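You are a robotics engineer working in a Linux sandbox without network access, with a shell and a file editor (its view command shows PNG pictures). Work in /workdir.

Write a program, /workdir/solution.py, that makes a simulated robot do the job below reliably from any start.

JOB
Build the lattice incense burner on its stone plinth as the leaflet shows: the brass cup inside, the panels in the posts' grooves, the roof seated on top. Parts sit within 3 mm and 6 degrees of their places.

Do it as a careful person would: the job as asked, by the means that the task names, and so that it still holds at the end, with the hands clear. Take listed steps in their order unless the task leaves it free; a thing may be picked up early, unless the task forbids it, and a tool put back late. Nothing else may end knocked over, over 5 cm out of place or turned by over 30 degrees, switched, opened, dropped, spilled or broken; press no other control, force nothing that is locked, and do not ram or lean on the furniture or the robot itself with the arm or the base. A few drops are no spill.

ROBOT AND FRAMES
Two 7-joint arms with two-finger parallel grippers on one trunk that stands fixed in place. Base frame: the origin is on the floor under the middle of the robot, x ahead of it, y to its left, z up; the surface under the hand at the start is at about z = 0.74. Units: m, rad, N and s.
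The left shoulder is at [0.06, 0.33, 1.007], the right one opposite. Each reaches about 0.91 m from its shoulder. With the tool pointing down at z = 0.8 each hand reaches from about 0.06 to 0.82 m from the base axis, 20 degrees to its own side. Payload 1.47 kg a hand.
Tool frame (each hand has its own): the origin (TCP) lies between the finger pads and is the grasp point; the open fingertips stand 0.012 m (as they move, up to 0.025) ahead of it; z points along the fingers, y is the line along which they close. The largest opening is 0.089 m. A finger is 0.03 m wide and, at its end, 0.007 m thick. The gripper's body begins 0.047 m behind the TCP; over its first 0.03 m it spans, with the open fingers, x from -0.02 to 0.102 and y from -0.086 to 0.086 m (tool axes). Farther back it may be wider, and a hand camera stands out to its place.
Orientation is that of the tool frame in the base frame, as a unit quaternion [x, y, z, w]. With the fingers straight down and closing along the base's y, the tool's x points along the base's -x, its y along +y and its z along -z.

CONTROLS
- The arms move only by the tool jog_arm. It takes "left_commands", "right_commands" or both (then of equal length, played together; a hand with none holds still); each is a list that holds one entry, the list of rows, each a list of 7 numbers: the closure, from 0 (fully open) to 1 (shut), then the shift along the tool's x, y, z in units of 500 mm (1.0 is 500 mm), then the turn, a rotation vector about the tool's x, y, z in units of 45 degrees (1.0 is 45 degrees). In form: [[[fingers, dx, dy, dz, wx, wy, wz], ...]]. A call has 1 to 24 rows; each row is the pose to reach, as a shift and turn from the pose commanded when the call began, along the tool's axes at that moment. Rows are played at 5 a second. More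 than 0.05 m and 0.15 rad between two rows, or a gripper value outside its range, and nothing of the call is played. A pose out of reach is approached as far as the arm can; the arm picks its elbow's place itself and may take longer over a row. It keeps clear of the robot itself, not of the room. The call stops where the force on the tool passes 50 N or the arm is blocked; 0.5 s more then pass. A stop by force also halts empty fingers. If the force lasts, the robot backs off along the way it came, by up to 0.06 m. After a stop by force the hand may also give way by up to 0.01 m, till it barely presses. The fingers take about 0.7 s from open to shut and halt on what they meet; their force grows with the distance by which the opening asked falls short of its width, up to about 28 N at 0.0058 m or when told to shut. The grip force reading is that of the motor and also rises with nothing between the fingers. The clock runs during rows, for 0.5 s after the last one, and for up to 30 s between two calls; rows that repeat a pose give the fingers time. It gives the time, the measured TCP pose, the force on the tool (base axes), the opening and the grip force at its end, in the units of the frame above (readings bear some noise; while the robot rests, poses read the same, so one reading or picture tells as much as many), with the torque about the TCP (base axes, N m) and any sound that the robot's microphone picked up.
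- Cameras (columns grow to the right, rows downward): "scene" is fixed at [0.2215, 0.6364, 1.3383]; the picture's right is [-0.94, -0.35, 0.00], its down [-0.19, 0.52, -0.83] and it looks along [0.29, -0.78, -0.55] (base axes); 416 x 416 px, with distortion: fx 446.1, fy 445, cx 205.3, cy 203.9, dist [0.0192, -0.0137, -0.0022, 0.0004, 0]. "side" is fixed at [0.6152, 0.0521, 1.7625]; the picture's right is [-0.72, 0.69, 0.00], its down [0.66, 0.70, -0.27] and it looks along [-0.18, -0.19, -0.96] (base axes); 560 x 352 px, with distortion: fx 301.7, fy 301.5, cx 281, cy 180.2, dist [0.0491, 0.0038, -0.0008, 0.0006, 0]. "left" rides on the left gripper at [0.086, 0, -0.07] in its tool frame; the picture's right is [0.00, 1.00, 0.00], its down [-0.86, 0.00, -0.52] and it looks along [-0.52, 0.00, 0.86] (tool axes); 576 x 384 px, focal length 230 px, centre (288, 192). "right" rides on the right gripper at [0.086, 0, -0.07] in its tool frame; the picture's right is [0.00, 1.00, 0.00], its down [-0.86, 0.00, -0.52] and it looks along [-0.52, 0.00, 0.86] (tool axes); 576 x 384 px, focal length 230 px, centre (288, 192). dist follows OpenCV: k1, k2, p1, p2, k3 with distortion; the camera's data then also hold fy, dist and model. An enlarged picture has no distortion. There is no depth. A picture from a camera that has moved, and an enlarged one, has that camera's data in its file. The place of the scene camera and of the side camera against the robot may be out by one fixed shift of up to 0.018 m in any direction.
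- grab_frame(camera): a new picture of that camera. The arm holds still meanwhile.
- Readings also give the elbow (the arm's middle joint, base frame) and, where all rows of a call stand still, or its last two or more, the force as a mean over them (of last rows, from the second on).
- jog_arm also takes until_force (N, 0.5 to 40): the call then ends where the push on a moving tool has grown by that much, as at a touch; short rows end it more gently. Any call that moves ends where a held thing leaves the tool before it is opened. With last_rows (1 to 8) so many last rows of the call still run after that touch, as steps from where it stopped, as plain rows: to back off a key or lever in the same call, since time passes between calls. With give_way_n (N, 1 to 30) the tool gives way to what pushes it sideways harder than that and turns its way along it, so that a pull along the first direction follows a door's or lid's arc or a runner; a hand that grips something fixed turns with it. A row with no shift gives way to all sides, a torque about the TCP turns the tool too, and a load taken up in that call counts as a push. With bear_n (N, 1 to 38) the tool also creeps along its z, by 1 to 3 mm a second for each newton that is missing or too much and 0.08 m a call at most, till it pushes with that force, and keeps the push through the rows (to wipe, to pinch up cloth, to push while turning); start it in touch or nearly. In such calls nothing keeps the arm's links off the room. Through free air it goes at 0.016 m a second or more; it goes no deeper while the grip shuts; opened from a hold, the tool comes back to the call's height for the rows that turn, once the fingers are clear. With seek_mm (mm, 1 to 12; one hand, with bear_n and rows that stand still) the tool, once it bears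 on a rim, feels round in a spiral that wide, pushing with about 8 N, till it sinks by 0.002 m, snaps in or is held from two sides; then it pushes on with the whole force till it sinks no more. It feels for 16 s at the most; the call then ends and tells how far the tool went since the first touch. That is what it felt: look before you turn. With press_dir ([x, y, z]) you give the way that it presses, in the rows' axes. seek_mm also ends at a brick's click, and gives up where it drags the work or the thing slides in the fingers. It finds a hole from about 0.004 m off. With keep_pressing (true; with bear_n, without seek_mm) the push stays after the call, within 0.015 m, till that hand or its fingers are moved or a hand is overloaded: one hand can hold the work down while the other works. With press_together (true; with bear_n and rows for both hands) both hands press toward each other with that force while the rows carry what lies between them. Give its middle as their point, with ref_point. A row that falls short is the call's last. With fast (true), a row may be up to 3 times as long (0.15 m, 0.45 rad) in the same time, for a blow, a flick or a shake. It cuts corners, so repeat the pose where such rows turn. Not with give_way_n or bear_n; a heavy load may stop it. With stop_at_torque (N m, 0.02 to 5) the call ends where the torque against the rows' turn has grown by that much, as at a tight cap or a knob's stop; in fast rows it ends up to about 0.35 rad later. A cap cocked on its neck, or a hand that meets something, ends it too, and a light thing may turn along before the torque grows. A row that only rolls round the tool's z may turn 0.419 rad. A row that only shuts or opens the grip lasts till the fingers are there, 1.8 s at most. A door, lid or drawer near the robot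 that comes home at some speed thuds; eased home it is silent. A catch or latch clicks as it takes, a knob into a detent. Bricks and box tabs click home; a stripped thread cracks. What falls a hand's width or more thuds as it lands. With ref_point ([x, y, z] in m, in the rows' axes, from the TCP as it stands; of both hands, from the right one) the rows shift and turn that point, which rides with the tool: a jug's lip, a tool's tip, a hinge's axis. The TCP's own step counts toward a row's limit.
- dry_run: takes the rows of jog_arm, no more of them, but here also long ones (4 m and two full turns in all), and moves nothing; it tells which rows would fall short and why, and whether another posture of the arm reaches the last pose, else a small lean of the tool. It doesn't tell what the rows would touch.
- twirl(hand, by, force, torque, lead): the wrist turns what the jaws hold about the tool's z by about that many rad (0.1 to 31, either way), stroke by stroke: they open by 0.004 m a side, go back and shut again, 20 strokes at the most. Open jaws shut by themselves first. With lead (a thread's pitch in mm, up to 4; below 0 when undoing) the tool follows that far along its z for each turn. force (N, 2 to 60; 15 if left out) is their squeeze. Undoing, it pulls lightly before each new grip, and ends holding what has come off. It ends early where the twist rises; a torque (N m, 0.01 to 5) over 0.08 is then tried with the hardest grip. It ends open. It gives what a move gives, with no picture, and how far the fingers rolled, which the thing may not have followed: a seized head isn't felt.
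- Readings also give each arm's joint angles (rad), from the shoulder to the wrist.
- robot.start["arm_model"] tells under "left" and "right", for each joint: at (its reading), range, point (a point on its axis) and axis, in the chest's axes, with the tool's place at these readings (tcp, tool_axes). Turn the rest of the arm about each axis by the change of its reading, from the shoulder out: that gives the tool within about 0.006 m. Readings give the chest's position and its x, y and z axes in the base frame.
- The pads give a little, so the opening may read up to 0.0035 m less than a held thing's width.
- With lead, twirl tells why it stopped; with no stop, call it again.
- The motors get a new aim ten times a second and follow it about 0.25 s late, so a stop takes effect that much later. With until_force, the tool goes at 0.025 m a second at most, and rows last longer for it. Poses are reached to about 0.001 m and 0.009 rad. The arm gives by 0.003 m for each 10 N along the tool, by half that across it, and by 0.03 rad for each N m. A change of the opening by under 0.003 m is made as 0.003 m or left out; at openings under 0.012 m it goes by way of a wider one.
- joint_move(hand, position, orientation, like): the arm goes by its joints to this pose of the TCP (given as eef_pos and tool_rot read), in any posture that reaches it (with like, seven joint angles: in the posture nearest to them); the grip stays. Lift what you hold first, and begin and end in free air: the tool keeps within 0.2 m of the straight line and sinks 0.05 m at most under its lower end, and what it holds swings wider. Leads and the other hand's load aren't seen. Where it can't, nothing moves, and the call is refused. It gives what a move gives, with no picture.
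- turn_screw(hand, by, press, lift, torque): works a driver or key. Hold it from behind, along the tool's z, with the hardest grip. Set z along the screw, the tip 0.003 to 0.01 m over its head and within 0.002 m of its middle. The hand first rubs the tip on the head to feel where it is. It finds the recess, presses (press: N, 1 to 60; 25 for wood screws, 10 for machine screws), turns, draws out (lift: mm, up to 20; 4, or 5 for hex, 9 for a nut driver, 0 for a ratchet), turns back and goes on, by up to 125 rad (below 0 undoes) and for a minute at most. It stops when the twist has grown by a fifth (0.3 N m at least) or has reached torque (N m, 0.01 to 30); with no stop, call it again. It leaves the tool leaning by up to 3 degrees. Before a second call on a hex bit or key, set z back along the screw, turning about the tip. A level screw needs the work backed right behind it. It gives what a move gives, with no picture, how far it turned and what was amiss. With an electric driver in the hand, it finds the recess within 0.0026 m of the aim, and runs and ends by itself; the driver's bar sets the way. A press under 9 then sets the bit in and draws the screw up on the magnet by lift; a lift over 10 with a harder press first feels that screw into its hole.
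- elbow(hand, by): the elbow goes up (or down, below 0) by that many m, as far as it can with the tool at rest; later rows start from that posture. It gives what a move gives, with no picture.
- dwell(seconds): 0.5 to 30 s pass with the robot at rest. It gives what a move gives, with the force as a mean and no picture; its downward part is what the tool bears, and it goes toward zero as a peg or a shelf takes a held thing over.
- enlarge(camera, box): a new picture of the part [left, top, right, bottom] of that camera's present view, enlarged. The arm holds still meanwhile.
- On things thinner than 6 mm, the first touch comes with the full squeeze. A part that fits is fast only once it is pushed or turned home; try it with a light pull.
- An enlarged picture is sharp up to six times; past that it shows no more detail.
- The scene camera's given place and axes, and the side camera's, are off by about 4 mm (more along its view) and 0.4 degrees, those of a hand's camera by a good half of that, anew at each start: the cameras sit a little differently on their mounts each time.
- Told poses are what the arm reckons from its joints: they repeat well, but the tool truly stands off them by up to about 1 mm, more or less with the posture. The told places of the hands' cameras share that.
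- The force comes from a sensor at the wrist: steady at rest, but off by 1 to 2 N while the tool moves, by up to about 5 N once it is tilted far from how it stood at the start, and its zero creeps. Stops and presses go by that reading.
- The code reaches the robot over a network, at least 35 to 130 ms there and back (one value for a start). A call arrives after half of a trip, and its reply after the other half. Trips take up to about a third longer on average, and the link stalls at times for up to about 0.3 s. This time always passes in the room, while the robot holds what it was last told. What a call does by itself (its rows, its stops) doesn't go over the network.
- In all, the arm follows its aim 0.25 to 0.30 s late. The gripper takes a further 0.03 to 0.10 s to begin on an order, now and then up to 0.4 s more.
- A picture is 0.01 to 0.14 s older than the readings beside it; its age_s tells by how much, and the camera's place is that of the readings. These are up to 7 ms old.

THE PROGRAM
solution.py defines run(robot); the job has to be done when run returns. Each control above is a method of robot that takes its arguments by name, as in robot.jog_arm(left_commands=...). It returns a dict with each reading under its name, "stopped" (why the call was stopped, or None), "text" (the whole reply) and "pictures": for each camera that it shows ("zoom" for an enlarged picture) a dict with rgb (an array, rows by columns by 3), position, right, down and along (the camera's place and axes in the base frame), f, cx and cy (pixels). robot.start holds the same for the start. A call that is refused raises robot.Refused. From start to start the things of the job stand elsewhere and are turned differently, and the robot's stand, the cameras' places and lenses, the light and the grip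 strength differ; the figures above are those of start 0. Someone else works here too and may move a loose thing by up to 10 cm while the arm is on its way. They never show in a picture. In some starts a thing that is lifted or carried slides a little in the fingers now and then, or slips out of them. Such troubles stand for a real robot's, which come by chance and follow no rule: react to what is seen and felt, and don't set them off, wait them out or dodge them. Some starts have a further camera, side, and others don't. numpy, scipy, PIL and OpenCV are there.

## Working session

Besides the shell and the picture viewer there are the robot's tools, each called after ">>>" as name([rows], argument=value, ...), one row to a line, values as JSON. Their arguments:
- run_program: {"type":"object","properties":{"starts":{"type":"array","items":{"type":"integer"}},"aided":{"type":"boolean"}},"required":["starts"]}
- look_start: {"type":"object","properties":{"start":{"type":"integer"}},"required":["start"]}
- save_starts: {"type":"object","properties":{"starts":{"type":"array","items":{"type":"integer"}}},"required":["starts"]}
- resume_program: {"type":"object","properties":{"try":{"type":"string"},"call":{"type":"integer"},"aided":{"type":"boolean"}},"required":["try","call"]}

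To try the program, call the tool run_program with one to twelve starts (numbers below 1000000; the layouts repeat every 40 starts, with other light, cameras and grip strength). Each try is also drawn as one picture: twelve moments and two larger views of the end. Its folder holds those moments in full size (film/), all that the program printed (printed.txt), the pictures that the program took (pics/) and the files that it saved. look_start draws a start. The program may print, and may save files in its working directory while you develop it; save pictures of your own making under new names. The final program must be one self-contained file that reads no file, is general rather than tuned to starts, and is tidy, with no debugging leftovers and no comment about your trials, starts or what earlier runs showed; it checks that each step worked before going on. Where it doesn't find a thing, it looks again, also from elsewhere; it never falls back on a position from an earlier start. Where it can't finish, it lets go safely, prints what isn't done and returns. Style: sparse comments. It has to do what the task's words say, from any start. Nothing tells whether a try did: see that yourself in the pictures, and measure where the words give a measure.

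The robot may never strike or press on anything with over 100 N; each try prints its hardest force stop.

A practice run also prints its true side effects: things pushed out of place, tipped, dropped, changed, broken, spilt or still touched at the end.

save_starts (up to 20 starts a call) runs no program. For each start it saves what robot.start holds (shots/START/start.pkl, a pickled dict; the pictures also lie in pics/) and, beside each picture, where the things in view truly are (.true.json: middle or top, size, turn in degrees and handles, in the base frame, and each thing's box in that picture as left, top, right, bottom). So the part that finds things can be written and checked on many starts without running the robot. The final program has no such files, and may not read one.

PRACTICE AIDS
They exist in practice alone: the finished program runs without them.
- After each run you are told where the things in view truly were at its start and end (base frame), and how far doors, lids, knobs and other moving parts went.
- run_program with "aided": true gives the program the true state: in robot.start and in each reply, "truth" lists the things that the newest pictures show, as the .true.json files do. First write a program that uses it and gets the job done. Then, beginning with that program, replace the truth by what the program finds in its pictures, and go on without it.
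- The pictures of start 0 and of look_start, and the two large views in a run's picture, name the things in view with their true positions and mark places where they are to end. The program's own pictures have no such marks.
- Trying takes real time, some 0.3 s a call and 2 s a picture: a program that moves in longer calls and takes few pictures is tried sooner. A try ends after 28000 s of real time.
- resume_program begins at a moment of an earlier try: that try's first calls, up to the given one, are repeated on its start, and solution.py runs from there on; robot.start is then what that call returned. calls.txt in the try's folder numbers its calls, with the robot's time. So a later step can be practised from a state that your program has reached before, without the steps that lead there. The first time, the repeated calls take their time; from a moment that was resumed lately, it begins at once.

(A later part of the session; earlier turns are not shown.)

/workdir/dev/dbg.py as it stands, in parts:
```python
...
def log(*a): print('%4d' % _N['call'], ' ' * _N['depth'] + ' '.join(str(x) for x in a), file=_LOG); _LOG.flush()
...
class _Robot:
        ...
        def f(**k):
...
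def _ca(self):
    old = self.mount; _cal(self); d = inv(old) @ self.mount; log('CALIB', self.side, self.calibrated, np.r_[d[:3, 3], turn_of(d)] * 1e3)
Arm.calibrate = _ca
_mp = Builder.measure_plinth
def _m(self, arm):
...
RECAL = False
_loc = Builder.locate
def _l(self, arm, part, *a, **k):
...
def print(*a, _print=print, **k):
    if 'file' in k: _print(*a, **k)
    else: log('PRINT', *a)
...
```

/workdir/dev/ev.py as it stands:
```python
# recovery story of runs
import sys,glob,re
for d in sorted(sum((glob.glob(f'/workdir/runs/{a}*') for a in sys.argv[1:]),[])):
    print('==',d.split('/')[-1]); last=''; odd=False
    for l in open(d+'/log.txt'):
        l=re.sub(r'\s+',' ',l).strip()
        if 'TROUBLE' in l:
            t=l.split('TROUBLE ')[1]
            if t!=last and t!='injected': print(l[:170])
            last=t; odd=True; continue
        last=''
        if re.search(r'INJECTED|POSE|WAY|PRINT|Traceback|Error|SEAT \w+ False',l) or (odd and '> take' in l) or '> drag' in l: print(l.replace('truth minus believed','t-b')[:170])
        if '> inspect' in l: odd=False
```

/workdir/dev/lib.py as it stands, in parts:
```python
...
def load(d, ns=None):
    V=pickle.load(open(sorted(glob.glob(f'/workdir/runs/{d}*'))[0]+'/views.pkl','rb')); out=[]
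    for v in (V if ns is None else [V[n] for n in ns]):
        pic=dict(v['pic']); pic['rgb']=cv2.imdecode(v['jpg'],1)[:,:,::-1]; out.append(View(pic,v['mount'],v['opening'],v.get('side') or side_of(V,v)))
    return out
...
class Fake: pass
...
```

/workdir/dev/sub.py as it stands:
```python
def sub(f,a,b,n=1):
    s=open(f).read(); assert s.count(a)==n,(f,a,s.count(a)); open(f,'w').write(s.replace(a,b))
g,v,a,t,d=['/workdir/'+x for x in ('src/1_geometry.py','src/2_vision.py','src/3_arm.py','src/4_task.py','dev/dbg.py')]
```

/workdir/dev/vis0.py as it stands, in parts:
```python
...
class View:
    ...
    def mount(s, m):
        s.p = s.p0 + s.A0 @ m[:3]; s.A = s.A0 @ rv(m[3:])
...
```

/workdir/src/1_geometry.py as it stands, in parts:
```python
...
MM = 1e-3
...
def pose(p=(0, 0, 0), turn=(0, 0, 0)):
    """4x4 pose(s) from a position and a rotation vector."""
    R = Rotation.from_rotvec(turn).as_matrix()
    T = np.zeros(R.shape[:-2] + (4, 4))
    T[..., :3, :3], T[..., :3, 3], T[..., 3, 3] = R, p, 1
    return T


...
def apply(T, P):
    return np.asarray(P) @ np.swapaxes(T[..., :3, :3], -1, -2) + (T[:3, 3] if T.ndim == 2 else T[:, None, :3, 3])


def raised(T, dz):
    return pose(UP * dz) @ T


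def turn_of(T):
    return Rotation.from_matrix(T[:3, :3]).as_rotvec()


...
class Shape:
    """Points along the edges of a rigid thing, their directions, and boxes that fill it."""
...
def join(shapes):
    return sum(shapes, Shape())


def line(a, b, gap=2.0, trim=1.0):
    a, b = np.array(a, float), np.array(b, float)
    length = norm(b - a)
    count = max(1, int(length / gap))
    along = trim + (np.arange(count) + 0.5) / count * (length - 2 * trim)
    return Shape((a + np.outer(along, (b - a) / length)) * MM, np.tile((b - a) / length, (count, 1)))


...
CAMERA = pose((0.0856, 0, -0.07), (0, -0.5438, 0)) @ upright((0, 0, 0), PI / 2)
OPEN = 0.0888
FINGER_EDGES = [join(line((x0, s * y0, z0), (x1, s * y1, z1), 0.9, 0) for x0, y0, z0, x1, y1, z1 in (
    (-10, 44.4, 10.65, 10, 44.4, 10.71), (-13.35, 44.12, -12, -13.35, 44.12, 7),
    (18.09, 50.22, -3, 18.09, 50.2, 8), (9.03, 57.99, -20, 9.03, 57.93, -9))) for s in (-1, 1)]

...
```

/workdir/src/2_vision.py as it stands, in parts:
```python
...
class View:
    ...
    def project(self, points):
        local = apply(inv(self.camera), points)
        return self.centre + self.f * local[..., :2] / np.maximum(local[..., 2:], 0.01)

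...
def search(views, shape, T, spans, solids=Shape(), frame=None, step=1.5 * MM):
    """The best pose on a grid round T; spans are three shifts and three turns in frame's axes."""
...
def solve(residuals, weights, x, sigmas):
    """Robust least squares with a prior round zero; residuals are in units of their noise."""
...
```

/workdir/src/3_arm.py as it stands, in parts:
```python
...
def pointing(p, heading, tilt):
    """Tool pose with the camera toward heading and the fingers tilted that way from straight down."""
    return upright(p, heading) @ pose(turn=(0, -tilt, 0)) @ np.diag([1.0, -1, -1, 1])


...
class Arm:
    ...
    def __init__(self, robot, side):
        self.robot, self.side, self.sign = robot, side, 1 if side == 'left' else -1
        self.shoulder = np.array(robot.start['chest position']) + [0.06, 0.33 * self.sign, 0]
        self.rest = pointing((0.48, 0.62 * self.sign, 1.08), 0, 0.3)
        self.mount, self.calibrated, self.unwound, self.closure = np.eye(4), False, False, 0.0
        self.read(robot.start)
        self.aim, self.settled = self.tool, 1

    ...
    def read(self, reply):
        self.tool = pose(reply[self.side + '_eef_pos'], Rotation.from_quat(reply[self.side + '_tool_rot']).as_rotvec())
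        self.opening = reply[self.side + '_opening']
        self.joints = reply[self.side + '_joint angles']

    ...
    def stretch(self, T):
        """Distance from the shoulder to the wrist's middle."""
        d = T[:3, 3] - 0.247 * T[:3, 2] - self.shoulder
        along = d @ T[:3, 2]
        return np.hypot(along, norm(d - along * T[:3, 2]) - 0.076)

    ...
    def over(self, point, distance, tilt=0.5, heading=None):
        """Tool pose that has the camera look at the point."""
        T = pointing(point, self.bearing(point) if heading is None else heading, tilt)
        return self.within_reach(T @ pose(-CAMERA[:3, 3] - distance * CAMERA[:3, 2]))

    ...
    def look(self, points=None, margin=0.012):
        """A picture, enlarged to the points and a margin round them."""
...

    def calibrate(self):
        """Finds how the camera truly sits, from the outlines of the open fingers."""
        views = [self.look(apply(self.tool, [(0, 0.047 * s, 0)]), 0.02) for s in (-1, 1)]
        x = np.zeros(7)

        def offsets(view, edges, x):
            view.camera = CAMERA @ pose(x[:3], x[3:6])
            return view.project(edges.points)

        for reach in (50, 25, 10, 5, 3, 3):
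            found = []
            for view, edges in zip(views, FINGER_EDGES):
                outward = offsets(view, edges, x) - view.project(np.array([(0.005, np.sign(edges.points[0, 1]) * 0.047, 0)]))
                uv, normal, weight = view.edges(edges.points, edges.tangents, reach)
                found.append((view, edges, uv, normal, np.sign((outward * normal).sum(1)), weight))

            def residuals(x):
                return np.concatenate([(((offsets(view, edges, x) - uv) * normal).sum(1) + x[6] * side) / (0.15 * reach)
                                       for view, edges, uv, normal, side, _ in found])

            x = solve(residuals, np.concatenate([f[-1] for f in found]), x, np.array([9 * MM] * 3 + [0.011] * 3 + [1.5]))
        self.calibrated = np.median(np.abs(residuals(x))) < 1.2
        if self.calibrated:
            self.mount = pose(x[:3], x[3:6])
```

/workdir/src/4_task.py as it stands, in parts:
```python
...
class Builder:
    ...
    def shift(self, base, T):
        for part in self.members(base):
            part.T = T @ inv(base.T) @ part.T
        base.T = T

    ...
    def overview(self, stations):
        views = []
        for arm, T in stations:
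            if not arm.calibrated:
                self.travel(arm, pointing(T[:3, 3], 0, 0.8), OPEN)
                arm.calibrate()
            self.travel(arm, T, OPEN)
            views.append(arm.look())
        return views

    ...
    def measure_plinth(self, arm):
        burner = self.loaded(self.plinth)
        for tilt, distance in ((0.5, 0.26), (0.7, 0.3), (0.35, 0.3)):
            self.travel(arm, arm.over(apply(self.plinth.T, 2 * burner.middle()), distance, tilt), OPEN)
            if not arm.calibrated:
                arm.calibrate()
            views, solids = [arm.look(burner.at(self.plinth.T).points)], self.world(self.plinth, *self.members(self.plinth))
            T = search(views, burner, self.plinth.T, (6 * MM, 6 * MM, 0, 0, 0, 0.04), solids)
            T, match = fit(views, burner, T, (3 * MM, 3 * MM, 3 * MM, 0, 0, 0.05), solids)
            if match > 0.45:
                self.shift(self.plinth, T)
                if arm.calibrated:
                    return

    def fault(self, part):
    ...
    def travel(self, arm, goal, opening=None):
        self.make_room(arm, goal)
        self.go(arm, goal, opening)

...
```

View /tmp/m.png

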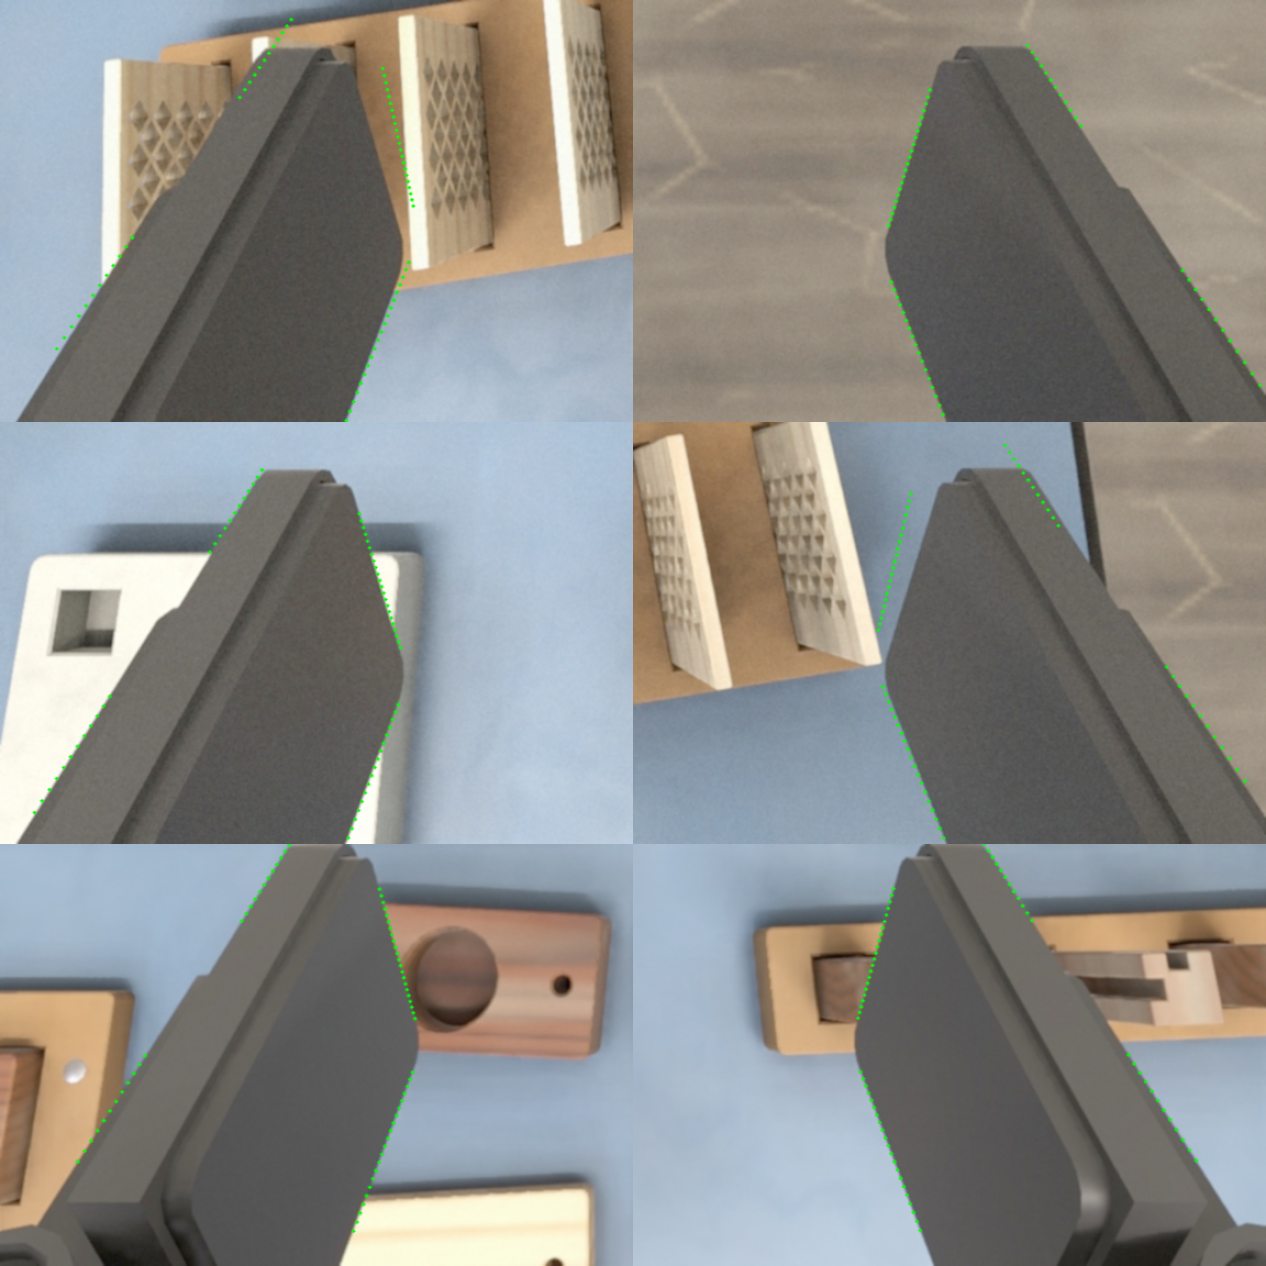

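```bash
cd /workdir; cp -r src src_v3; cat > /tmp/e.py <<'EOF'
exec(open('/workdir/dev/sub.py').read())
s=open(a).read(); i=s.index('    def calibrate(self):')
s=s[:i]+'''    def calibrate(self):
        """Finds how the camera truly sits, from the outlines of the open fingers."""
        views = [self.look(apply(self.tool, [(0, 0.047 * s, 0)]), 0.02) for s in (-1, 1)]
        for view in views:
            view.camera, view.hand = CAMERA, Shape()
        rough = search(views, join(join(edges) for edges in FINGER_EDGES), pose(), (6 * MM, 6 * MM, 10 * MM, 0, 0, 0), frame=CAMERA, step=0.5 * MM)
        x = np.r_[-rough[:3, 3] @ CAMERA[:3, :3], np.zeros(4)]

        def pixels(view, points, x):
            view.camera = CAMERA @ pose(x[:3], x[3:6])
            return view.project(points)

        for reach in (8, 5, 3, 3):
            found = []
            for view, edges, s in zip(views, FINGER_EDGES, (-1, 1)):
                for edge in edges:
                    outward = pixels(view, edge.points, x) - view.project(np.array([(0.005, 0.047 * s, 0)]))
                    uv, normal, weight = view.edges(edge.points, edge.tangents, reach)
                    found.append((view, edge.points, uv, normal, np.sign((outward * normal).sum(1)), weight))

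            # The last unknown is how much wider than they are the fingers appear.
            def misses(x):
                return [((pixels(view, points, x) - uv) * normal).sum(1) + x[6] * side for view, points, uv, normal, side, _ in found]

            x = solve(lambda x: np.concatenate(misses(x)) / (0.15 * reach), np.concatenate([f[-1] for f in found]), x,
                      np.array([9 * MM] * 3 + [0.011] * 3 + [1.5]))
        self.worst = [np.median(np.abs(miss)) for miss in misses(x)]
        self.calibrated = max(np.median(np.abs(miss)) for miss in misses(x)) < 1
        self.mount = pose(x[:3], x[3:6])
'''
open(a,'w').write(s)
sub(g,'''FINGER_EDGES = [join(line((x0, s * y0, z0), (x1, s * y1, z1), 0.9, 0) for x0, y0, z0, x1, y1, z1 in (''','''FINGER_EDGES = [[line((x0, s * y0, z0), (x1, s * y1, z1), 0.9, 0) for x0, y0, z0, x1, y1, z1 in (''')
sub(g,'''(9.03, 57.99, -20, 9.03, 57.93, -9))) for s in (-1, 1)]''','''(9.03, 57.99, -20, 9.03, 57.93, -9))] for s in (-1, 1)]''')
EOF
python /tmp/e.py
cat > dev/c11.py <<'EOF'
# regress the calibration on all stored calibration pictures
exec(open('/workdir/dev/lib.py').read())
np.set_printoptions(precision=1)
import os
for dd in sorted(sum((glob.glob(f'/workdir/runs/{p}*') for p in sys.argv[1:]),[])):
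    if not os.path.exists(dd+'/views.pkl'): continue
    d=os.path.basename(dd); W=pickle.load(open(dd+'/views.pkl','rb')); tot={}
    for l in open(dd+'/log.txt'):
        if 'CALIB' not in l: continue
        call=int(l.split()[0]); side=l.split()[2]; old=np.array(l.split('[')[1].split(']')[0].split(),float)
        tot[side]=tot.get(side,0)+old
        V=[]
        for v in W:
            if v['call'] in (call-1,call):
                pic=dict(v['pic']); pic['rgb']=cv2.imdecode(v['jpg'],1)[:,:,::-1]; V.append(View(pic,v['mount'],v['opening'],side))
        arm=Arm.__new__(Arm); it=iter(V); arm.look=lambda *a:next(it); arm.tool=V[0].tool; arm.mount=np.eye(4); arm.calibrated=False
        t0=time.time(); arm.calibrate(); x=np.r_[arm.mount[:3,3],turn_of(arm.mount)]*1e3
        print(d,side,call,arm.calibrated,x,'diff',x-tot[side],'worst %.2f'%max(getattr(arm,'worst',[0])),'%.1fs'%(time.time()-t0))
EOF
python dev/c11.py 024 025 026 027 2>&1 | cut -c1-170
```

```text
024_start19 left 6 True [-0.3  2.1  5.7 -0.6 -1.   0.1] diff [-0.   0.   0.  -0.   0.1 -0. ] worst 0.35 0.5s
024_start19 right 16 True [ 1.  -0.6  3.7  2.6 -1.   2.3] diff [ 0. -0. -0.  0. -0.  0.] worst 0.20 0.5s
024_start19 right 25 True [ 1.  -0.7  3.7  2.  -1.2  2.5] diff [-0.   0.  -0.   0.1  0.1 -0. ] worst 0.54 0.5s
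024_start19 left 30 True [-0.1  2.1  5.8 -1.1 -2.6  0.6] diff [-0.  0.  0.  0.  0. -0.] worst 0.28 0.5s
024_start20 left 6 True [-0.9 -1.  -6.4 -5.3  3.5  2.1] diff [-0.   0.  -0.   0.1  0.  -0. ] worst 0.21 0.5s
024_start20 right 16 False [-0.3 -0.7  2.2  0.7  1.3  3.9] diff [ 0.  -0.   0.  -0.1  0.  -0. ] worst 3.03 0.5s
024_start20 right 25 True [-0.3 -0.6  2.1  2.   1.2  4. ] diff [-0.   0.  -0.   0.1  0.1 -0. ] worst 0.21 0.5s
024_start20 left 30 True [-0.7 -1.  -6.4 -5.   2.3  2.1] diff [-0. -0.  0. -0.  0.  0.] worst 0.28 0.5s
024_start28 left 6 True [ 0.5 -1.   4.8 -0.6 -0.6 -0.2] diff [-0.  -0.   0.  -0.1  0.  -0. ] worst 0.19 0.5s
024_start28 right 16 True [-1.7 -1.2  5.1 -0.5 -0.1 -0.9] diff [-0.   0.  -0.   0.1  0.  -0. ] worst 0.50 0.5s
024_start28 right 25 True [-1.9 -1.3  5.1 -1.4  1.1 -1.4] diff [-0.  -0.   0.  -0.2  0.2 -0.1] worst 0.58 0.5s
024_start28 left 30 True [ 0.7 -1.   4.8 -1.2 -1.7  0.2] diff [-0.  0.  0. -0.  0.  0.] worst 0.21 0.5s
024_start29 left 6 True [ 1.9 -2.5 -1.6 -1.5  7.9 -0.2] diff [-0.  -0.   0.  -0.1  0.   0. ] worst 0.50 0.5s
024_start29 right 16 True [-1.3  1.7 -0.8  3.8 -5.1 -1.2] diff [ 0.   0.  -0.   0.1 -0.   0. ] worst 0.44 0.5s
024_start29 right 25 True [-1.4  1.7 -0.8  3.9 -4.3 -1.3] diff [ 0.  -0.  -0.  -0.1 -0.  -0. ] worst 0.28 0.5s
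024_start29 left 30 True [ 2.  -2.4 -1.6 -1.1  7.2 -0.1] diff [-0.  0. -0.  0.  0. -0.] worst 0.52 0.5s
024_start31 left 6 True [-0.9 -0.5 -2.5  0.7  2.9 -4.8] diff [-0. -0.  0. -0.  0.  0.] worst 0.11 0.5s
024_start31 right 16 True [ 2.8  2.4 -2.9 -3.5 -4.4  0. ] diff [ 0.   0.   0.   0.1 -0.  -0. ] worst 0.44 0.5s
024_start31 right 25 True [ 2.7  2.5 -3.  -2.6 -4.  -0.1] diff [-0.   0.  -0.   0.2  0.   0. ] worst 0.33 0.5s
024_start31 left 30 True [-0.9 -0.5 -2.5  0.4  2.6 -4.8] diff [ 0. -0.  0. -0. -0.  0.] worst 0.19 0.5s
024_start32 left 6 True [-0.8  0.7 -5.1 -4.2  3.9  2.8] diff [-0. -0. -0. -0.  0. -0.] worst 0.17 0.5s
024_start32 right 16 True [-0.1 -0.  -2.3 -0.5 -3.7 -0.8] diff [-0. -0.  0. -0. -0. -0.] worst 0.30 0.5s
024_start32 right 25 True [-0.2  0.1 -2.4  0.4 -2.8 -0.8] diff [-0.  0.  0.  0. -0. -0.] worst 0.24 0.5s
024_start32 left 30 True [-0.6  0.7 -5.2 -3.9  2.   3.3] diff [-0.   0.  -0.   0.1  0.  -0. ] worst 0.12 0.5s
024_start34 left 6 True [ 2.3 -1.2 -2.8 -1.4  2.3  3.4] diff [ 0. -0.  0. -0. -0.  0.] worst 0.62 0.5s
024_start34 right 16 True [ 1.2 -0.8 -1.8 -0.7 -8.5 -1.4] diff [-0.  -0.  -0.  -0.   0.1 -0. ] worst 0.42 0.5s
024_start34 right 25 True [ 1.1 -0.8 -1.9 -0.3 -8.  -1.5] diff [-0. -0. -0. -0.  0. -0.] worst 0.18 0.5s
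024_start34 left 30 True [ 2.3 -1.1 -2.8 -1.3  2.1  3.4] diff [ 0. -0.  0. -0.  0.  0.] worst 0.64 0.5s
024_start35 left 6 True [-1.9 -0.7  0.4  2.4  3.1 -1.6] diff [-0.  -0.   0.  -0.1  0.   0. ] worst 0.15 0.5s
024_start35 right 16 True [ 2.6 -0.2 -2.2  3.4 -3.2  2.4] diff [ 0.   0.  -0.   0.  -0.1  0. ] worst 0.29 0.5s
024_start35 right 25 True [ 2.5 -0.1 -2.2  4.7 -3.2  2.2] diff [ 0.  -0.   0.  -0.1 -0.1  0.1] worst 0.31 0.5s
024_start35 left 30 True [-1.7 -0.6  0.4  2.4  1.7 -1.5] diff [ 0. -0. -0. -0.  0. -0.] worst 0.18 0.5s
025_start25 left 6 True [ 0.1  0.9 -2.7  0.8 -0.2  0.3] diff [-0.   0.   0.   0.   0.1 -0. ] worst 0.25 0.5s
025_start25 right 16 True [ 1.7 -1.8 -3.6  0.9  3.7 -1. ] diff [-0. -0.  0. -0. -0. -0.] worst 0.26 0.5s
025_start27 left 6 True [ 1.4  0.4  1.9  4.6  7.4 -0.2] diff [-0.   0.   0.  -0.   0.1 -0. ] worst 0.34 0.5s
025_start27 right 16 True [-0.1 -0.7 -1.  -0.3 -7.8 -1.3] diff [ 0.   0.  -0.   0.  -0.1  0. ] worst 0.43 0.5s
025_start3 left 6 True [-0.2 -1.6 -0.7 -0.9  0.5 -6.4] diff [-0. -0.  0.  0.  0. -0.] worst 0.12 0.5s
025_start3 right 16 True [-1.2 -0.7 -2.6 -0.9 -5.7 -1.6] diff [-0.   0.  -0.   0.1  0.  -0. ] worst 0.48 0.5s
025_start37 left 6 True [-1.  -1.1 -0.8 -1.5  9.3  1.7] diff [-0. -0.  0.  0.  0. -0.] worst 0.18 0.4s
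025_start37 right 16 True [ 0.4 -0.4  0.1 -1.6 -1.2  3.3] diff [ 0. -0.  0. -0.  0.  0.] worst 0.15 0.4s
025_start38 left 6 True [ 1.   0.2  1.2 -2.8  2.1  1.4] diff [ 0.  -0.   0.  -0.  -0.1  0. ] worst 0.52 0.4s
025_start38 right 16 True [ 2.5  1.8  0.8 -1.1  2.   1.3] diff [-0.   0.  -0.   0.1  0.1  0. ] worst 0.47 0.4s
025_start39 left 6 True [-1.8  1.7  0.1  0.4  4.1 -2. ] diff [-0. -0. -0. -0.  0. -0.] worst 0.23 0.4s
025_start39 right 16 True [ 1.   0.7 -3.4 -3.9 -5.2  3.7] diff [-0.  0.  0.  0.  0. -0.] worst 0.42 0.4s
026_start41 left 6 True [ 0.2 -1.1 -2.2  2.6  0.6  3.4] diff [-0.   0.   0.  -0.   0.1 -0. ] worst 0.24 0.4s
026_start41 right 16 True [ 0.2  0.6  0.4  7.3 -5.9  2. ] diff [-0.  -0.   0.  -0.1  0.   0. ] worst 0.17 0.4s
026_start42 left 6 True [-0.5  0.  -1.   0.4  0.6  3.3] diff [ 0.  -0.   0.  -0.1 -0.  -0. ] worst 0.16 0.5s
026_start42 right 16 True [-0.8  0.1  3.9  2.4 -1.3 -0.7] diff [ 0.  -0.   0.  -0.1 -0.  -0. ] worst 0.16 0.5s
026_start43 left 6 True [-0.7  0.4  2.4 -0.9  2.5 -2.7] diff [-0. -0.  0. -0.  0. -0.] worst 0.22 0.4s
026_start43 right 16 True [-0.4 -0.2  4.   2.1 -4.6  1.8] diff [-0. -0.  0. -0. -0.  0.] worst 0.21 0.4s
026_start44 left 6 True [ 0.3 -1.1 -2.3 -0.4  5.9  2.4] diff [-0.  0. -0.  0.  0. -0.] worst 0.26 0.5s
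026_start44 right 16 True [ 0.7  1.1 -1.2 -2.3  0.8  3.1] diff [-0. -0. -0. -0.  0. -0.] worst 0.19 0.5s
026_start45 left 6 True [ 1.1 -0.5  4.3 -3.   3.5 -0.2] diff [-0.  0.  0.  0.  0. -0.] worst 0.28 0.4s
026_start45 right 16 True [-1.3 -0.  -3.9 -0.8 -1.9  0.1] diff [ 0.   0.  -0.   0.1 -0.   0. ] worst 0.34 0.5s
026_start46 left 6 True [-1.5 -0.5  0.  -0.6  2.5  0.3] diff [-0. -0. -0. -0. -0.  0.] worst 0.17 0.5s
026_start46 right 16 True [-0.6 -0.6 -1.   2.8 -4.3  0.6] diff [ 0.  0.  0.  0. -0.  0.] worst 0.22 0.5s
027_start47 left 6 True [-1.5  0.   1.2  1.9  3.9  1.6] diff [-0. -0.  0. -0. -0.  0.] worst 0.20 0.5s
027_start47 right 16 True [-0.  -0.4 -2.9 -3.3 -2.  -7. ] diff [ 0.  0. -0.  0.  0. -0.] worst 0.34 0.4s
027_start48 left 6 True [-0.5  0.1 -3.   0.1  3.2  1.2] diff [ 0.  -0.  -0.   0.  -0.1  0. ] worst 0.38 0.4s
027_start48 right 16 True [-1.6 -2.3  1.4 -2.2 -4.   2. ] diff [ 0. -0.  0. -0. -0.  0.] worst 0.43 0.4s
027_start49 left 6 True [-2.2  1.3 -5.1  1.4 -1.9 -0.5] diff [-0.  -0.   0.   0.   0.1  0. ] worst 0.28 0.4s
027_start49 right 16 True [ 1.7 -2.5  2.6 -3.2 -1.7  0.1] diff [-0.   0.  -0.   0.   0.1  0. ] worst 0.24 0.4s
027_start50 left 6 True [-0.2  0.2 -3.5 -4.6  0.7  0.4] diff [ 0. -0.  0. -0.  0.  0.] worst 0.30 0.5s
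027_start50 right 16 True [-0.9 -2.9  3.2 -3.1 -0.1  1.3] diff [-0.9 -2.9  3.2 -3.1 -0.1  1.3] worst 0.69 0.5s
027_start50 right 21 True [-0.9 -3.   3.2 -4.4 -0.1  1.5] diff [ -2.3  -2.5   2.1 -19.2   8.7 -18.1] worst 0.40 0.5s
027_start51 left 6 True [ 0.5  0.2 -2.9 -0.5  2.3  0.6] diff [-0.  0.  0. -0.  0. -0.] worst 0.28 0.5s
027_start51 right 16 False [ 1.2 -0.3  6.7  2.5 -0.8 -1.2] diff [ 0.  -0.   0.  -0.  -0.1  0. ] worst 1.39 0.5s
027_start52 left 6 True [ 1.3  1.9 -3.6 -1.3  2.8 -0.3] diff [-0.  0. -0.  0. -0.  0.] worst 0.35 0.5s
027_start52 right 16 True [ 1.7  0.4 -3.6 -2.6 -1.3 -2.5] diff [ 0.  -0.   0.  -0.  -0.1  0. ] worst 0.42 0.5s
027_start53 left 6 True [ 1.2  2.2  0.8 -0.3  2.9  1.1] diff [ 0. -0.  0. -0. -0.  0.] worst 0.50 0.5s
027_start53 right 16 True [ 3.9  2.5 -1.3 -0.7 -1.8 -2.9] diff [ 0. -0.  0. -0. -0.  0.] worst 0.39 0.5s
027_start54 left 6 True [-0.1  0.8 -3.1  2.4 -0.6  2.9] diff [ 0.   0.  -0.   0.1 -0.1  0. ] worst 0.55 0.5s
027_start54 right 16 True [-1.3  1.   0.4  0.4 -4.9 -0. ] diff [ 0. -0.  0. -0. -0.  0.] worst 0.34 0.4s
```

```bash
cd /workdir; cat > /tmp/e.py <<'EOF'
exec(open('/workdir/dev/sub.py').read())
sub(a,'''        self.worst = [np.median(np.abs(miss)) for miss in misses(x)]
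        self.calibrated = max(np.median(np.abs(miss)) for miss in misses(x)) < 1
        self.mount = pose(x[:3], x[3:6])
''','''        misfit = max(np.median(np.abs(miss)) for miss in misses(x))
        if misfit < self.misfit:
            self.mount, self.misfit = pose(x[:3], x[3:6]), misfit
''')
sub(a,'self.mount, self.calibrated, self.unwound, self.closure = np.eye(4), False, False, 0.0','self.mount, self.misfit, self.unwound, self.closure = np.eye(4), np.inf, False, 0.0')
sub(a,'''"""Finds how the camera truly sits, from the outlines of the open fingers."""''','''"""Finds how the camera truly sits, from the outlines of the open fingers; misfit is in pixels."""''')
sub(a,'''        rough = search(views, join(join(edges) for edges in FINGER_EDGES), pose(), (6 * MM, 6 * MM, 10 * MM, 0, 0, 0), frame=CAMERA, step=0.5 * MM)
''','''        fingers = join(itertools.chain(*FINGER_EDGES))
        rough = search(views, fingers, pose(), (6 * MM, 6 * MM, 10 * MM, 0, 0, 0), frame=CAMERA, step=0.5 * MM)
''')
sub(t,'''            if not arm.calibrated:
                self.travel(arm, pointing(T[:3, 3], 0, 0.8), OPEN)''','''            if arm.misfit > 0.8:
                self.travel(arm, pointing(T[:3, 3], 0, 0.8), OPEN)''')
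sub(t,'''            if not arm.calibrated:
                arm.calibrate()
            views, solids''','''            views, solids''')
sub(t,'''                self.shift(self.plinth, T)
                if arm.calibrated:
                    return
''','''                return self.shift(self.plinth, T)
''')
sub(d,"self.side, self.calibrated, np.r_","self.side, '%.2f' % self.misfit, np.r_")
s=open(d).read(); i=s.index('_mp = Builder.measure_plinth'); j=s.index('_loc = Builder.locate'); open(d,'w').write(s[:i]+s[j:])
EOF
python /tmp/e.py; grep -n "calibrated" src/*.py dev/dbg.py; python dev/ev.py 027_start48 | tail -30 | cut -c1-220; tail -40 runs/027_start48/log.txt | cut -c1-220
```

```text
== 027_start48
76 ! TROUBLE the left arm stopped in row 3 (left hand): the held thing left the tool; the commanded pose is now the measured one
116 POSE cup [30, 31, 32, 33, 34] (620.7 214.3 739.5|-23.3 1.1) q 0.89 filled 0.93 t-b [0.49 0.74 0.98] yaw -126 tilt 0 3s
119 > take left cup (620.5 214.3 740.0|12.4 0.0) tilt 0.10 slope -0.00 twist -1.15 stretch 0.487 cost 0.0 -> (689.1 109.4 762.0|60.0 0.0) tilt 0.10
166 INJECTED DROP post 0.44 (727.1 266.0 875.7|-149.2 0.4)
206 POSE post [60, 61, 62, 63, 64] (744.1 355.4 749.7|-2.8 90.1) q 0.79 filled 0.96 t-b [0.64 1.3 0.36] yaw 128 tilt 90 4s
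206 WAY post [0.77 0.27] (744.1 355.4 749.7|-2.8 90.1) t-b [0.64 1.3 0.36] yaw 128 tilt 90
209 > drag push left [ 0. -90. 0.] from (813.2 441.7 779.0|60.0 151.4) cost 0.88 2s
235 POSE post [66, 67, 68, 69, 70] (843.2 328.2 748.8|-99.7 90.1) q 0.82 filled 0.84 t-b [1.04 0.17 1.29] yaw 80 tilt 90 4s
235 WAY post [0.62 0.32] (742.7 345.4 748.6|-101.0 89.9) t-b [1.04 0.17 1.29] yaw 80 tilt 90
240 > take left post (742.7 345.4 750.7|-101.0 89.9) tilt 0.00 slope -0.08 twist -0.18 stretch 0.627 cost 1.2 -> (463.4 225.5 750.0|105.0 90.0) tilt 0.00
261 ! TROUBLE the left arm fell short
262 ! TROUBLE the left arm fell short
263 ! TROUBLE the left arm fell short
264 ! TROUBLE the left arm fell short
264 PRINT Not finished: the left arm fell short. Not in place: roof, post, post, post, post, panel, panel, panel, panel.
265 ! TROUBLE the left arm fell short
265 PRINT The left hand could not be parked: the left arm fell short.
 261    move left {} to (376.8 238.0 1000.0|-16.3 119.9) err [  0.28  -0.35 -74.9 ] 3 mrad open 88.7 [ 3.1  1.  -2.2  3.1  2.4  0.3 -1.7] 
 261    ! TROUBLE the left arm fell short
 261   ! TROUBLE the left arm fell short
 261  ! TROUBLE the left arm fell short
 261 > let_go [ 3.1  1.  -2.2  3.1  2.4  0.3 -1.7] [-0.7 -0.1  0.   1.9  0.2  1.1 -0.8]
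 261 > seek [ 3.1  1.  -2.2  3.1  2.4  0.3 -1.7] [-0.7 -0.1  0.   1.9  0.2  1.1 -0.8]
 261  > park [ 3.1  1.  -2.2  3.1  2.4  0.3 -1.7] [-0.7 -0.1  0.   1.9  0.2  1.1 -0.8]
 262   move left {} to (377.1 237.7 1000.0|-16.6 120.0) err [  0.    0.1 -74.9] 3 mrad open 88.7 [ 3.1  1.  -2.2  3.1  2.4  0.3 -1.7] 
 262   ! TROUBLE the left arm fell short
 262  ! TROUBLE the left arm fell short
 262 > let_go [ 3.1  1.  -2.2  3.1  2.4  0.3 -1.7] [-0.7 -0.1  0.   1.9  0.2  1.1 -0.8]
 262 > seek [ 3.1  1.  -2.2  3.1  2.4  0.3 -1.7] [-0.7 -0.1  0.   1.9  0.2  1.1 -0.8]
 262  > park [ 3.1  1.  -2.2  3.1  2.4  0.3 -1.7] [-0.7 -0.1  0.   1.9  0.2  1.1 -0.8]
 263   move left {} to (377.1 237.8 1000.0|-16.7 120.0) err [  0.    0.  -74.9] 0 mrad open 88.7 [ 3.1  1.  -2.2  3.1  2.4  0.3 -1.7] 
 263   ! TROUBLE the left arm fell short
 263  ! TROUBLE the left arm fell short
 263 > let_go [ 3.1  1.  -2.2  3.1  2.4  0.3 -1.7] [-0.7 -0.1  0.   1.9  0.2  1.1 -0.8]
 263 > seek [ 3.1  1.  -2.2  3.1  2.4  0.3 -1.7] [-0.7 -0.1  0.   1.9  0.2  1.1 -0.8]
 263  > park [ 3.1  1.  -2.2  3.1  2.4  0.3 -1.7] [-0.7 -0.1  0.   1.9  0.2  1.1 -0.8]
 264   move left {} to (377.1 237.8 1000.0|-16.7 120.0) err [  0.    0.  -74.9] 0 mrad open 88.7 [ 3.1  1.  -2.2  3.1  2.4  0.3 -1.7] 
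 264   ! TROUBLE the left arm fell short
 264  ! TROUBLE the left arm fell short
 264 PRINT Not finished: the left arm fell short. Not in place: roof, post, post, post, post, panel, panel, panel, panel.
 264 > park [ 3.1  1.  -2.2  3.1  2.4  0.3 -1.7] [-0.7 -0.1  0.   1.9  0.2  1.1 -0.8]
 265  move left {} to (377.1 237.8 1000.0|-16.7 120.0) err [  0.    0.  -74.9] 0 mrad open 88.7 [ 3.1  1.  -2.2  3.1  2.4  0.3 -1.7] 
 265  ! TROUBLE the left arm fell short
 265 PRINT The left hand could not be parked: the left arm fell short.
 265 > park [ 3.1  1.  -2.2  3.1  2.4  0.3 -1.7] [-0.7 -0.1  0.   1.9  0.2  1.1 -0.8]
 268  JOINT_MOVE right [-0.94 -0.09  0.25  1.89  0.24  1.11 -0.77]
 268 end cup (689.3 109.7 761.6|0.0 0.4) fault 0.12 tries 2
 268 end roof (555.1 397.6 740.0|17.2 0.0) False tries 0
 268 end post (699.9 271.4 745.7|172.5 0.3) False tries 0
 268 end post (706.4 336.2 745.6|-97.9 0.1) False tries 0
 268 end post (712.9 400.8 745.4|-6.3 0.2) False tries 0
 268 end post (464.3 225.4 752.4|179.6 89.6) False tries 3
 268 end panel (679.2 -231.1 746.0|-156.4 0.2) False tries 0
 268 end panel (661.7 -190.7 746.0|-156.6 0.1) False tries 0
 268 end panel (643.9 -150.2 746.1|-156.8 0.1) False tries 0
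 268 end panel (626.3 -109.8 746.2|-156.7 0.2) False tries 0
 268 cpu 56
```

```bash
cd /workdir; tail -45 runs/027_start53/log.txt | cut -c1-250; python - <<'EOF'
import pickle,numpy as np
s=pickle.load(open('/workdir/shots/0/start.pkl','rb'))
m=s['arm_model']['left']
print(m if not isinstance(m,dict) else {k:v for k,v in m.items()})
EOF
```

```text
 818  > park [-0.8 -0.1  0.1  1.9  0.2  1.1 -0.8] [-0.7 -0.1 -0.   1.9  0.2  1.1 -0.8]
 821   JOINT_MOVE right [-0.85 -0.09  0.16  1.89  0.23  1.11 -0.77]
 834  fit follow ? pic [267, 268, 269, 270, 271, 272] q 0.57 (691.4 160.3 740.1|-0.4 0.0) d [ 0.85 -0.26  0.   -0.    0.   -3.68]
 834  best_of ? q 0.63 (691.5 159.0 740.0|44.7 0.0) [267, 268, 269, 270, 271, 272]
 834  fit follow ? pic [267, 268, 269, 270, 271, 272] q 0.87 (746.2 403.7 740.0|93.6 0.0) d [-0.36 -0.27  0.   -0.   -0.    1.  ]
 834  best_of ? q 0.87 (746.3 403.6 740.0|45.1 0.0) [267, 268, 269, 270, 271, 272]
 834  fit follow ? pic [267, 268, 269, 270, 271, 272] q 0.87 (623.3 -19.8 740.0|71.3 0.0) d [ 0.4  -0.11  0.    0.   -0.   -0.95]
 834  best_of ? q 0.84 (623.3 -19.7 740.0|45.0 0.0) [267, 268, 269, 270, 271, 272]
 834  SPOT [561.6  421.45 743.  ] truth minus believed [ 40.4  -10.45  26.  ] yaw -157 tilt 0
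 834  > examine [-0.6 -0.1 -0.1  1.9  0.2  1.1 -0.7] [-0.2  0.2  0.9  1.7 -0.5  1.   0.8]
 838   > park [ 1.2 -0.5 -1.2  3.2  0.4 -1.  -0.5] [-0.7 -0.1  0.   1.9  0.2  1.1 -0.8]
 839    move left {} to (426.7 396.9 1000.0|10.3 119.8) err [ -0.29  -0.03 -80.8 ] 1 mrad open 88.9 [ 1.2 -0.5 -1.2  3.2  0.5 -1.  -0.6] 
 839    ! TROUBLE the left arm fell short
 839   ! TROUBLE the left arm fell short
 839  ! TROUBLE the left arm fell short
 839 > let_go [ 1.2 -0.5 -1.2  3.2  0.5 -1.  -0.6] [-0.7 -0.1  0.   1.9  0.2  1.1 -0.8]
 839 > seek [ 1.2 -0.5 -1.2  3.2  0.5 -1.  -0.6] [-0.7 -0.1  0.   1.9  0.2  1.1 -0.8]
 839  > park [ 1.2 -0.5 -1.2  3.2  0.5 -1.  -0.6] [-0.7 -0.1  0.   1.9  0.2  1.1 -0.8]
 840   move left {} to (426.4 396.9 1000.0|10.2 119.9) err [  0.2  -0.1 -80.7] 0 mrad open 88.9 [ 1.2 -0.5 -1.2  3.2  0.5 -1.  -0.6] 
 840   ! TROUBLE the left arm fell short
 840  ! TROUBLE the left arm fell short
 840 > let_go [ 1.2 -0.5 -1.2  3.2  0.5 -1.  -0.6] [-0.7 -0.1  0.   1.9  0.2  1.1 -0.8]
 840 > seek [ 1.2 -0.5 -1.2  3.2  0.5 -1.  -0.6] [-0.7 -0.1  0.   1.9  0.2  1.1 -0.8]
 840  > park [ 1.2 -0.5 -1.2  3.2  0.5 -1.  -0.6] [-0.7 -0.1  0.   1.9  0.2  1.1 -0.8]
 841   move left {} to (426.6 396.8 1000.0|10.2 119.9) err [ -0.1   0.  -80.7] 0 mrad open 88.9 [ 1.2 -0.5 -1.2  3.2  0.5 -1.  -0.6] 
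 841   ! TROUBLE the left arm fell short
 841  ! TROUBLE the left arm fell short
 841 PRINT Not finished: the left arm fell short. Not in place: roof.
 841 > park [ 1.2 -0.5 -1.2  3.2  0.5 -1.  -0.6] [-0.7 -0.1  0.   1.9  0.2  1.1 -0.8]
 842  move left {} to (426.5 396.8 1000.0|10.2 119.9) err [  0.    0.  -80.7] 0 mrad open 88.9 [ 1.2 -0.5 -1.2  3.2  0.5 -1.  -0.6] 
 842  ! TROUBLE the left arm fell short
 842 PRINT The left hand could not be parked: the left arm fell short.
 842 > park [ 1.2 -0.5 -1.2  3.2  0.5 -1.  -0.6] [-0.7 -0.1  0.   1.9  0.2  1.1 -0.8]
 845  JOINT_MOVE right [-0.87 -0.09  0.18  1.89  0.23  1.11 -0.76]
 845 end cup (690.9 160.5 762.3|-0.2 0.2) fault 0.16 tries 1
 845 end roof (600.7 410.3 740.2|23.2 0.1) False tries 1
 845 end post (732.4 118.4 749.8|90.1 0.4) fault 0.13 tries 4
 845 end post (732.6 202.5 750.2|179.5 0.5) fault 0.19 tries 1
 845 end post (648.7 118.8 749.8|-0.6 0.2) fault 0.10 tries 1
 845 end post (648.8 202.7 749.8|-91.0 0.2) fault 0.14 tries 2
 845 end panel (648.1 160.7 768.0|-90.1 0.3) fault 0.21 tries 4
 845 end panel (690.4 118.3 768.0|0.2 0.2) fault 0.13 tries 1
 845 end panel (732.5 160.5 768.2|89.7 0.4) fault 0.14 tries 1
 845 end panel (690.7 202.7 768.1|-179.8 0.1) fault 0.07 tries 2
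 845 cpu 148
{'at': [0.20647, 0.09477, 0.344, 1.57603, -0.03229, 1.47585, -2.58815], 'range': [[-3.05433, 3.05433], [-2.02458, 2.05949], [-3.05433, 3.05433], [-0.05236, 3.15905], [-3.05433, 3.05433], [-1.65806, 3.10669], [-3.05433, 3.05433]], 'point': [[0.06, 0.33, 0.0], [0.06, 0.33, 0.0], [0.0871, 0.3243, 0.2917], [0.1317, 0.2969, 0.287], [0.4295, 0.1164, 0.3318], [0.4295, 0.1164, 0.3318], [0.4943, 0.0765, 0.2348]], 'axis': [[0.0, 0.0, -1.0], [0.2049, 0.9788, 0.0], [-0.0927, 0.0194, -0.9955], [0.5216, 0.8526, -0.0319], [-0.8477, 0.5221, 0.0944], [0.5244, 0.8515, 0.0002], [-0.0004, 0.0, 1.0]], 'slides': [False, False, False, False, False, False, False], 'tcp': [0.4944, 0.0765, 0.085], 'tool_axes': [[-1.0, -0.0014, -0.0004], [-0.0014, 1.0, 0.0], [0.0004, 0.0, -1.0]]}
```

```bash
cd /workdir; cat > /tmp/s.py <<'EOF'
exec(open('/workdir/dev/lib.py').read())
r=Fake(); r.start=pickle.load(open('/workdir/shots/0/start.pkl','rb')); B=Builder(r); arm=B.arms[0]
for rr in (0.3,0.35,0.4,0.45,0.5,0.55,0.6,0.65,0.7):
    p=np.array([0.06+rr,0.33,0.75]); out=[]
    for tilt in (1.05,0.9,0.75,0.5,-0.1):
        T=arm.over(p,0.32,tilt); out.append('%.2f/%.2f'%(arm.stretch(T),arm.stretch(raised(T,max(0,1-T[2,3])))))
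    print(rr,*out)
# stretch of all views taken in recent runs
import os
S=[]
for dd in sorted(glob.glob('/workdir/runs/02[67]*')):
    W=pickle.load(open(dd+'/views.pkl','rb')); s=[]
    for v in W:
        pic=dict(v['pic']); pic['rgb']=np.zeros((4,4,3)); V=View(pic,v['mount'],v['opening'],v['side']); s.append(B.arms[v['side']=='right'].stretch(V.tool))
    print(os.path.basename(dd),np.unique(np.round(s,2))[:8])
EOF
python /tmp/s.py
```

```text
0.3 0.09/0.10 0.06/0.10 0.08/0.12 0.17/0.19 0.40/0.43
0.35 0.05/0.06 0.03/0.09 0.09/0.13 0.20/0.22 0.44/0.47
0.4 0.03/0.05 0.06/0.10 0.12/0.15 0.23/0.26 0.49/0.51
0.45 0.07/0.08 0.10/0.13 0.16/0.19 0.28/0.29 0.53/0.56
0.5 0.11/0.12 0.15/0.17 0.21/0.23 0.32/0.34 0.58/0.60
0.55 0.16/0.17 0.20/0.22 0.26/0.27 0.37/0.38 0.63/0.65
0.6 0.21/0.22 0.25/0.26 0.31/0.32 0.41/0.42 0.64/0.66
0.65 0.26/0.27 0.30/0.31 0.35/0.37 0.46/0.47 0.64/0.66
0.7 0.31/0.31 0.35/0.36 0.40/0.41 0.51/0.52 0.64/0.66
026_start41 [0.08 0.1  0.13 0.16 0.17 0.18 0.19 0.2 ]
026_start42 [0.08 0.12 0.14 0.15 0.17 0.24 0.25 0.26]
026_start43 [0.15 0.17 0.2  0.21 0.22 0.23 0.25 0.29]
026_start44 [0.07 0.1  0.17 0.18 0.19 0.28 0.29 0.3 ]
026_start45 [0.08 0.09 0.1  0.14 0.15 0.22 0.23 0.25]
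026_start46 [0.08 0.09 0.1  0.12 0.13 0.15 0.16 0.17]
027_start47 [0.11 0.12 0.13 0.16 0.23 0.26 0.32 0.36]
027_start48 [0.08 0.19 0.22 0.26 0.32 0.34 0.37 0.38]
027_start49 [0.16 0.17 0.19 0.2  0.21 0.23 0.25 0.26]
027_start50 [0.08 0.12 0.13 0.15 0.17 0.18 0.19 0.21]
027_start51 [0.09 0.12 0.18 0.22 0.24 0.26 0.27 0.3 ]
027_start52 [0.12 0.19 0.2  0.24 0.26 0.27 0.31 0.32]
027_start53 [0.13 0.14 0.15 0.21 0.23 0.25 0.3  0.31]
027_start54 [0.11 0.18 0.19 0.23 0.27 0.31 0.33 0.35]
```

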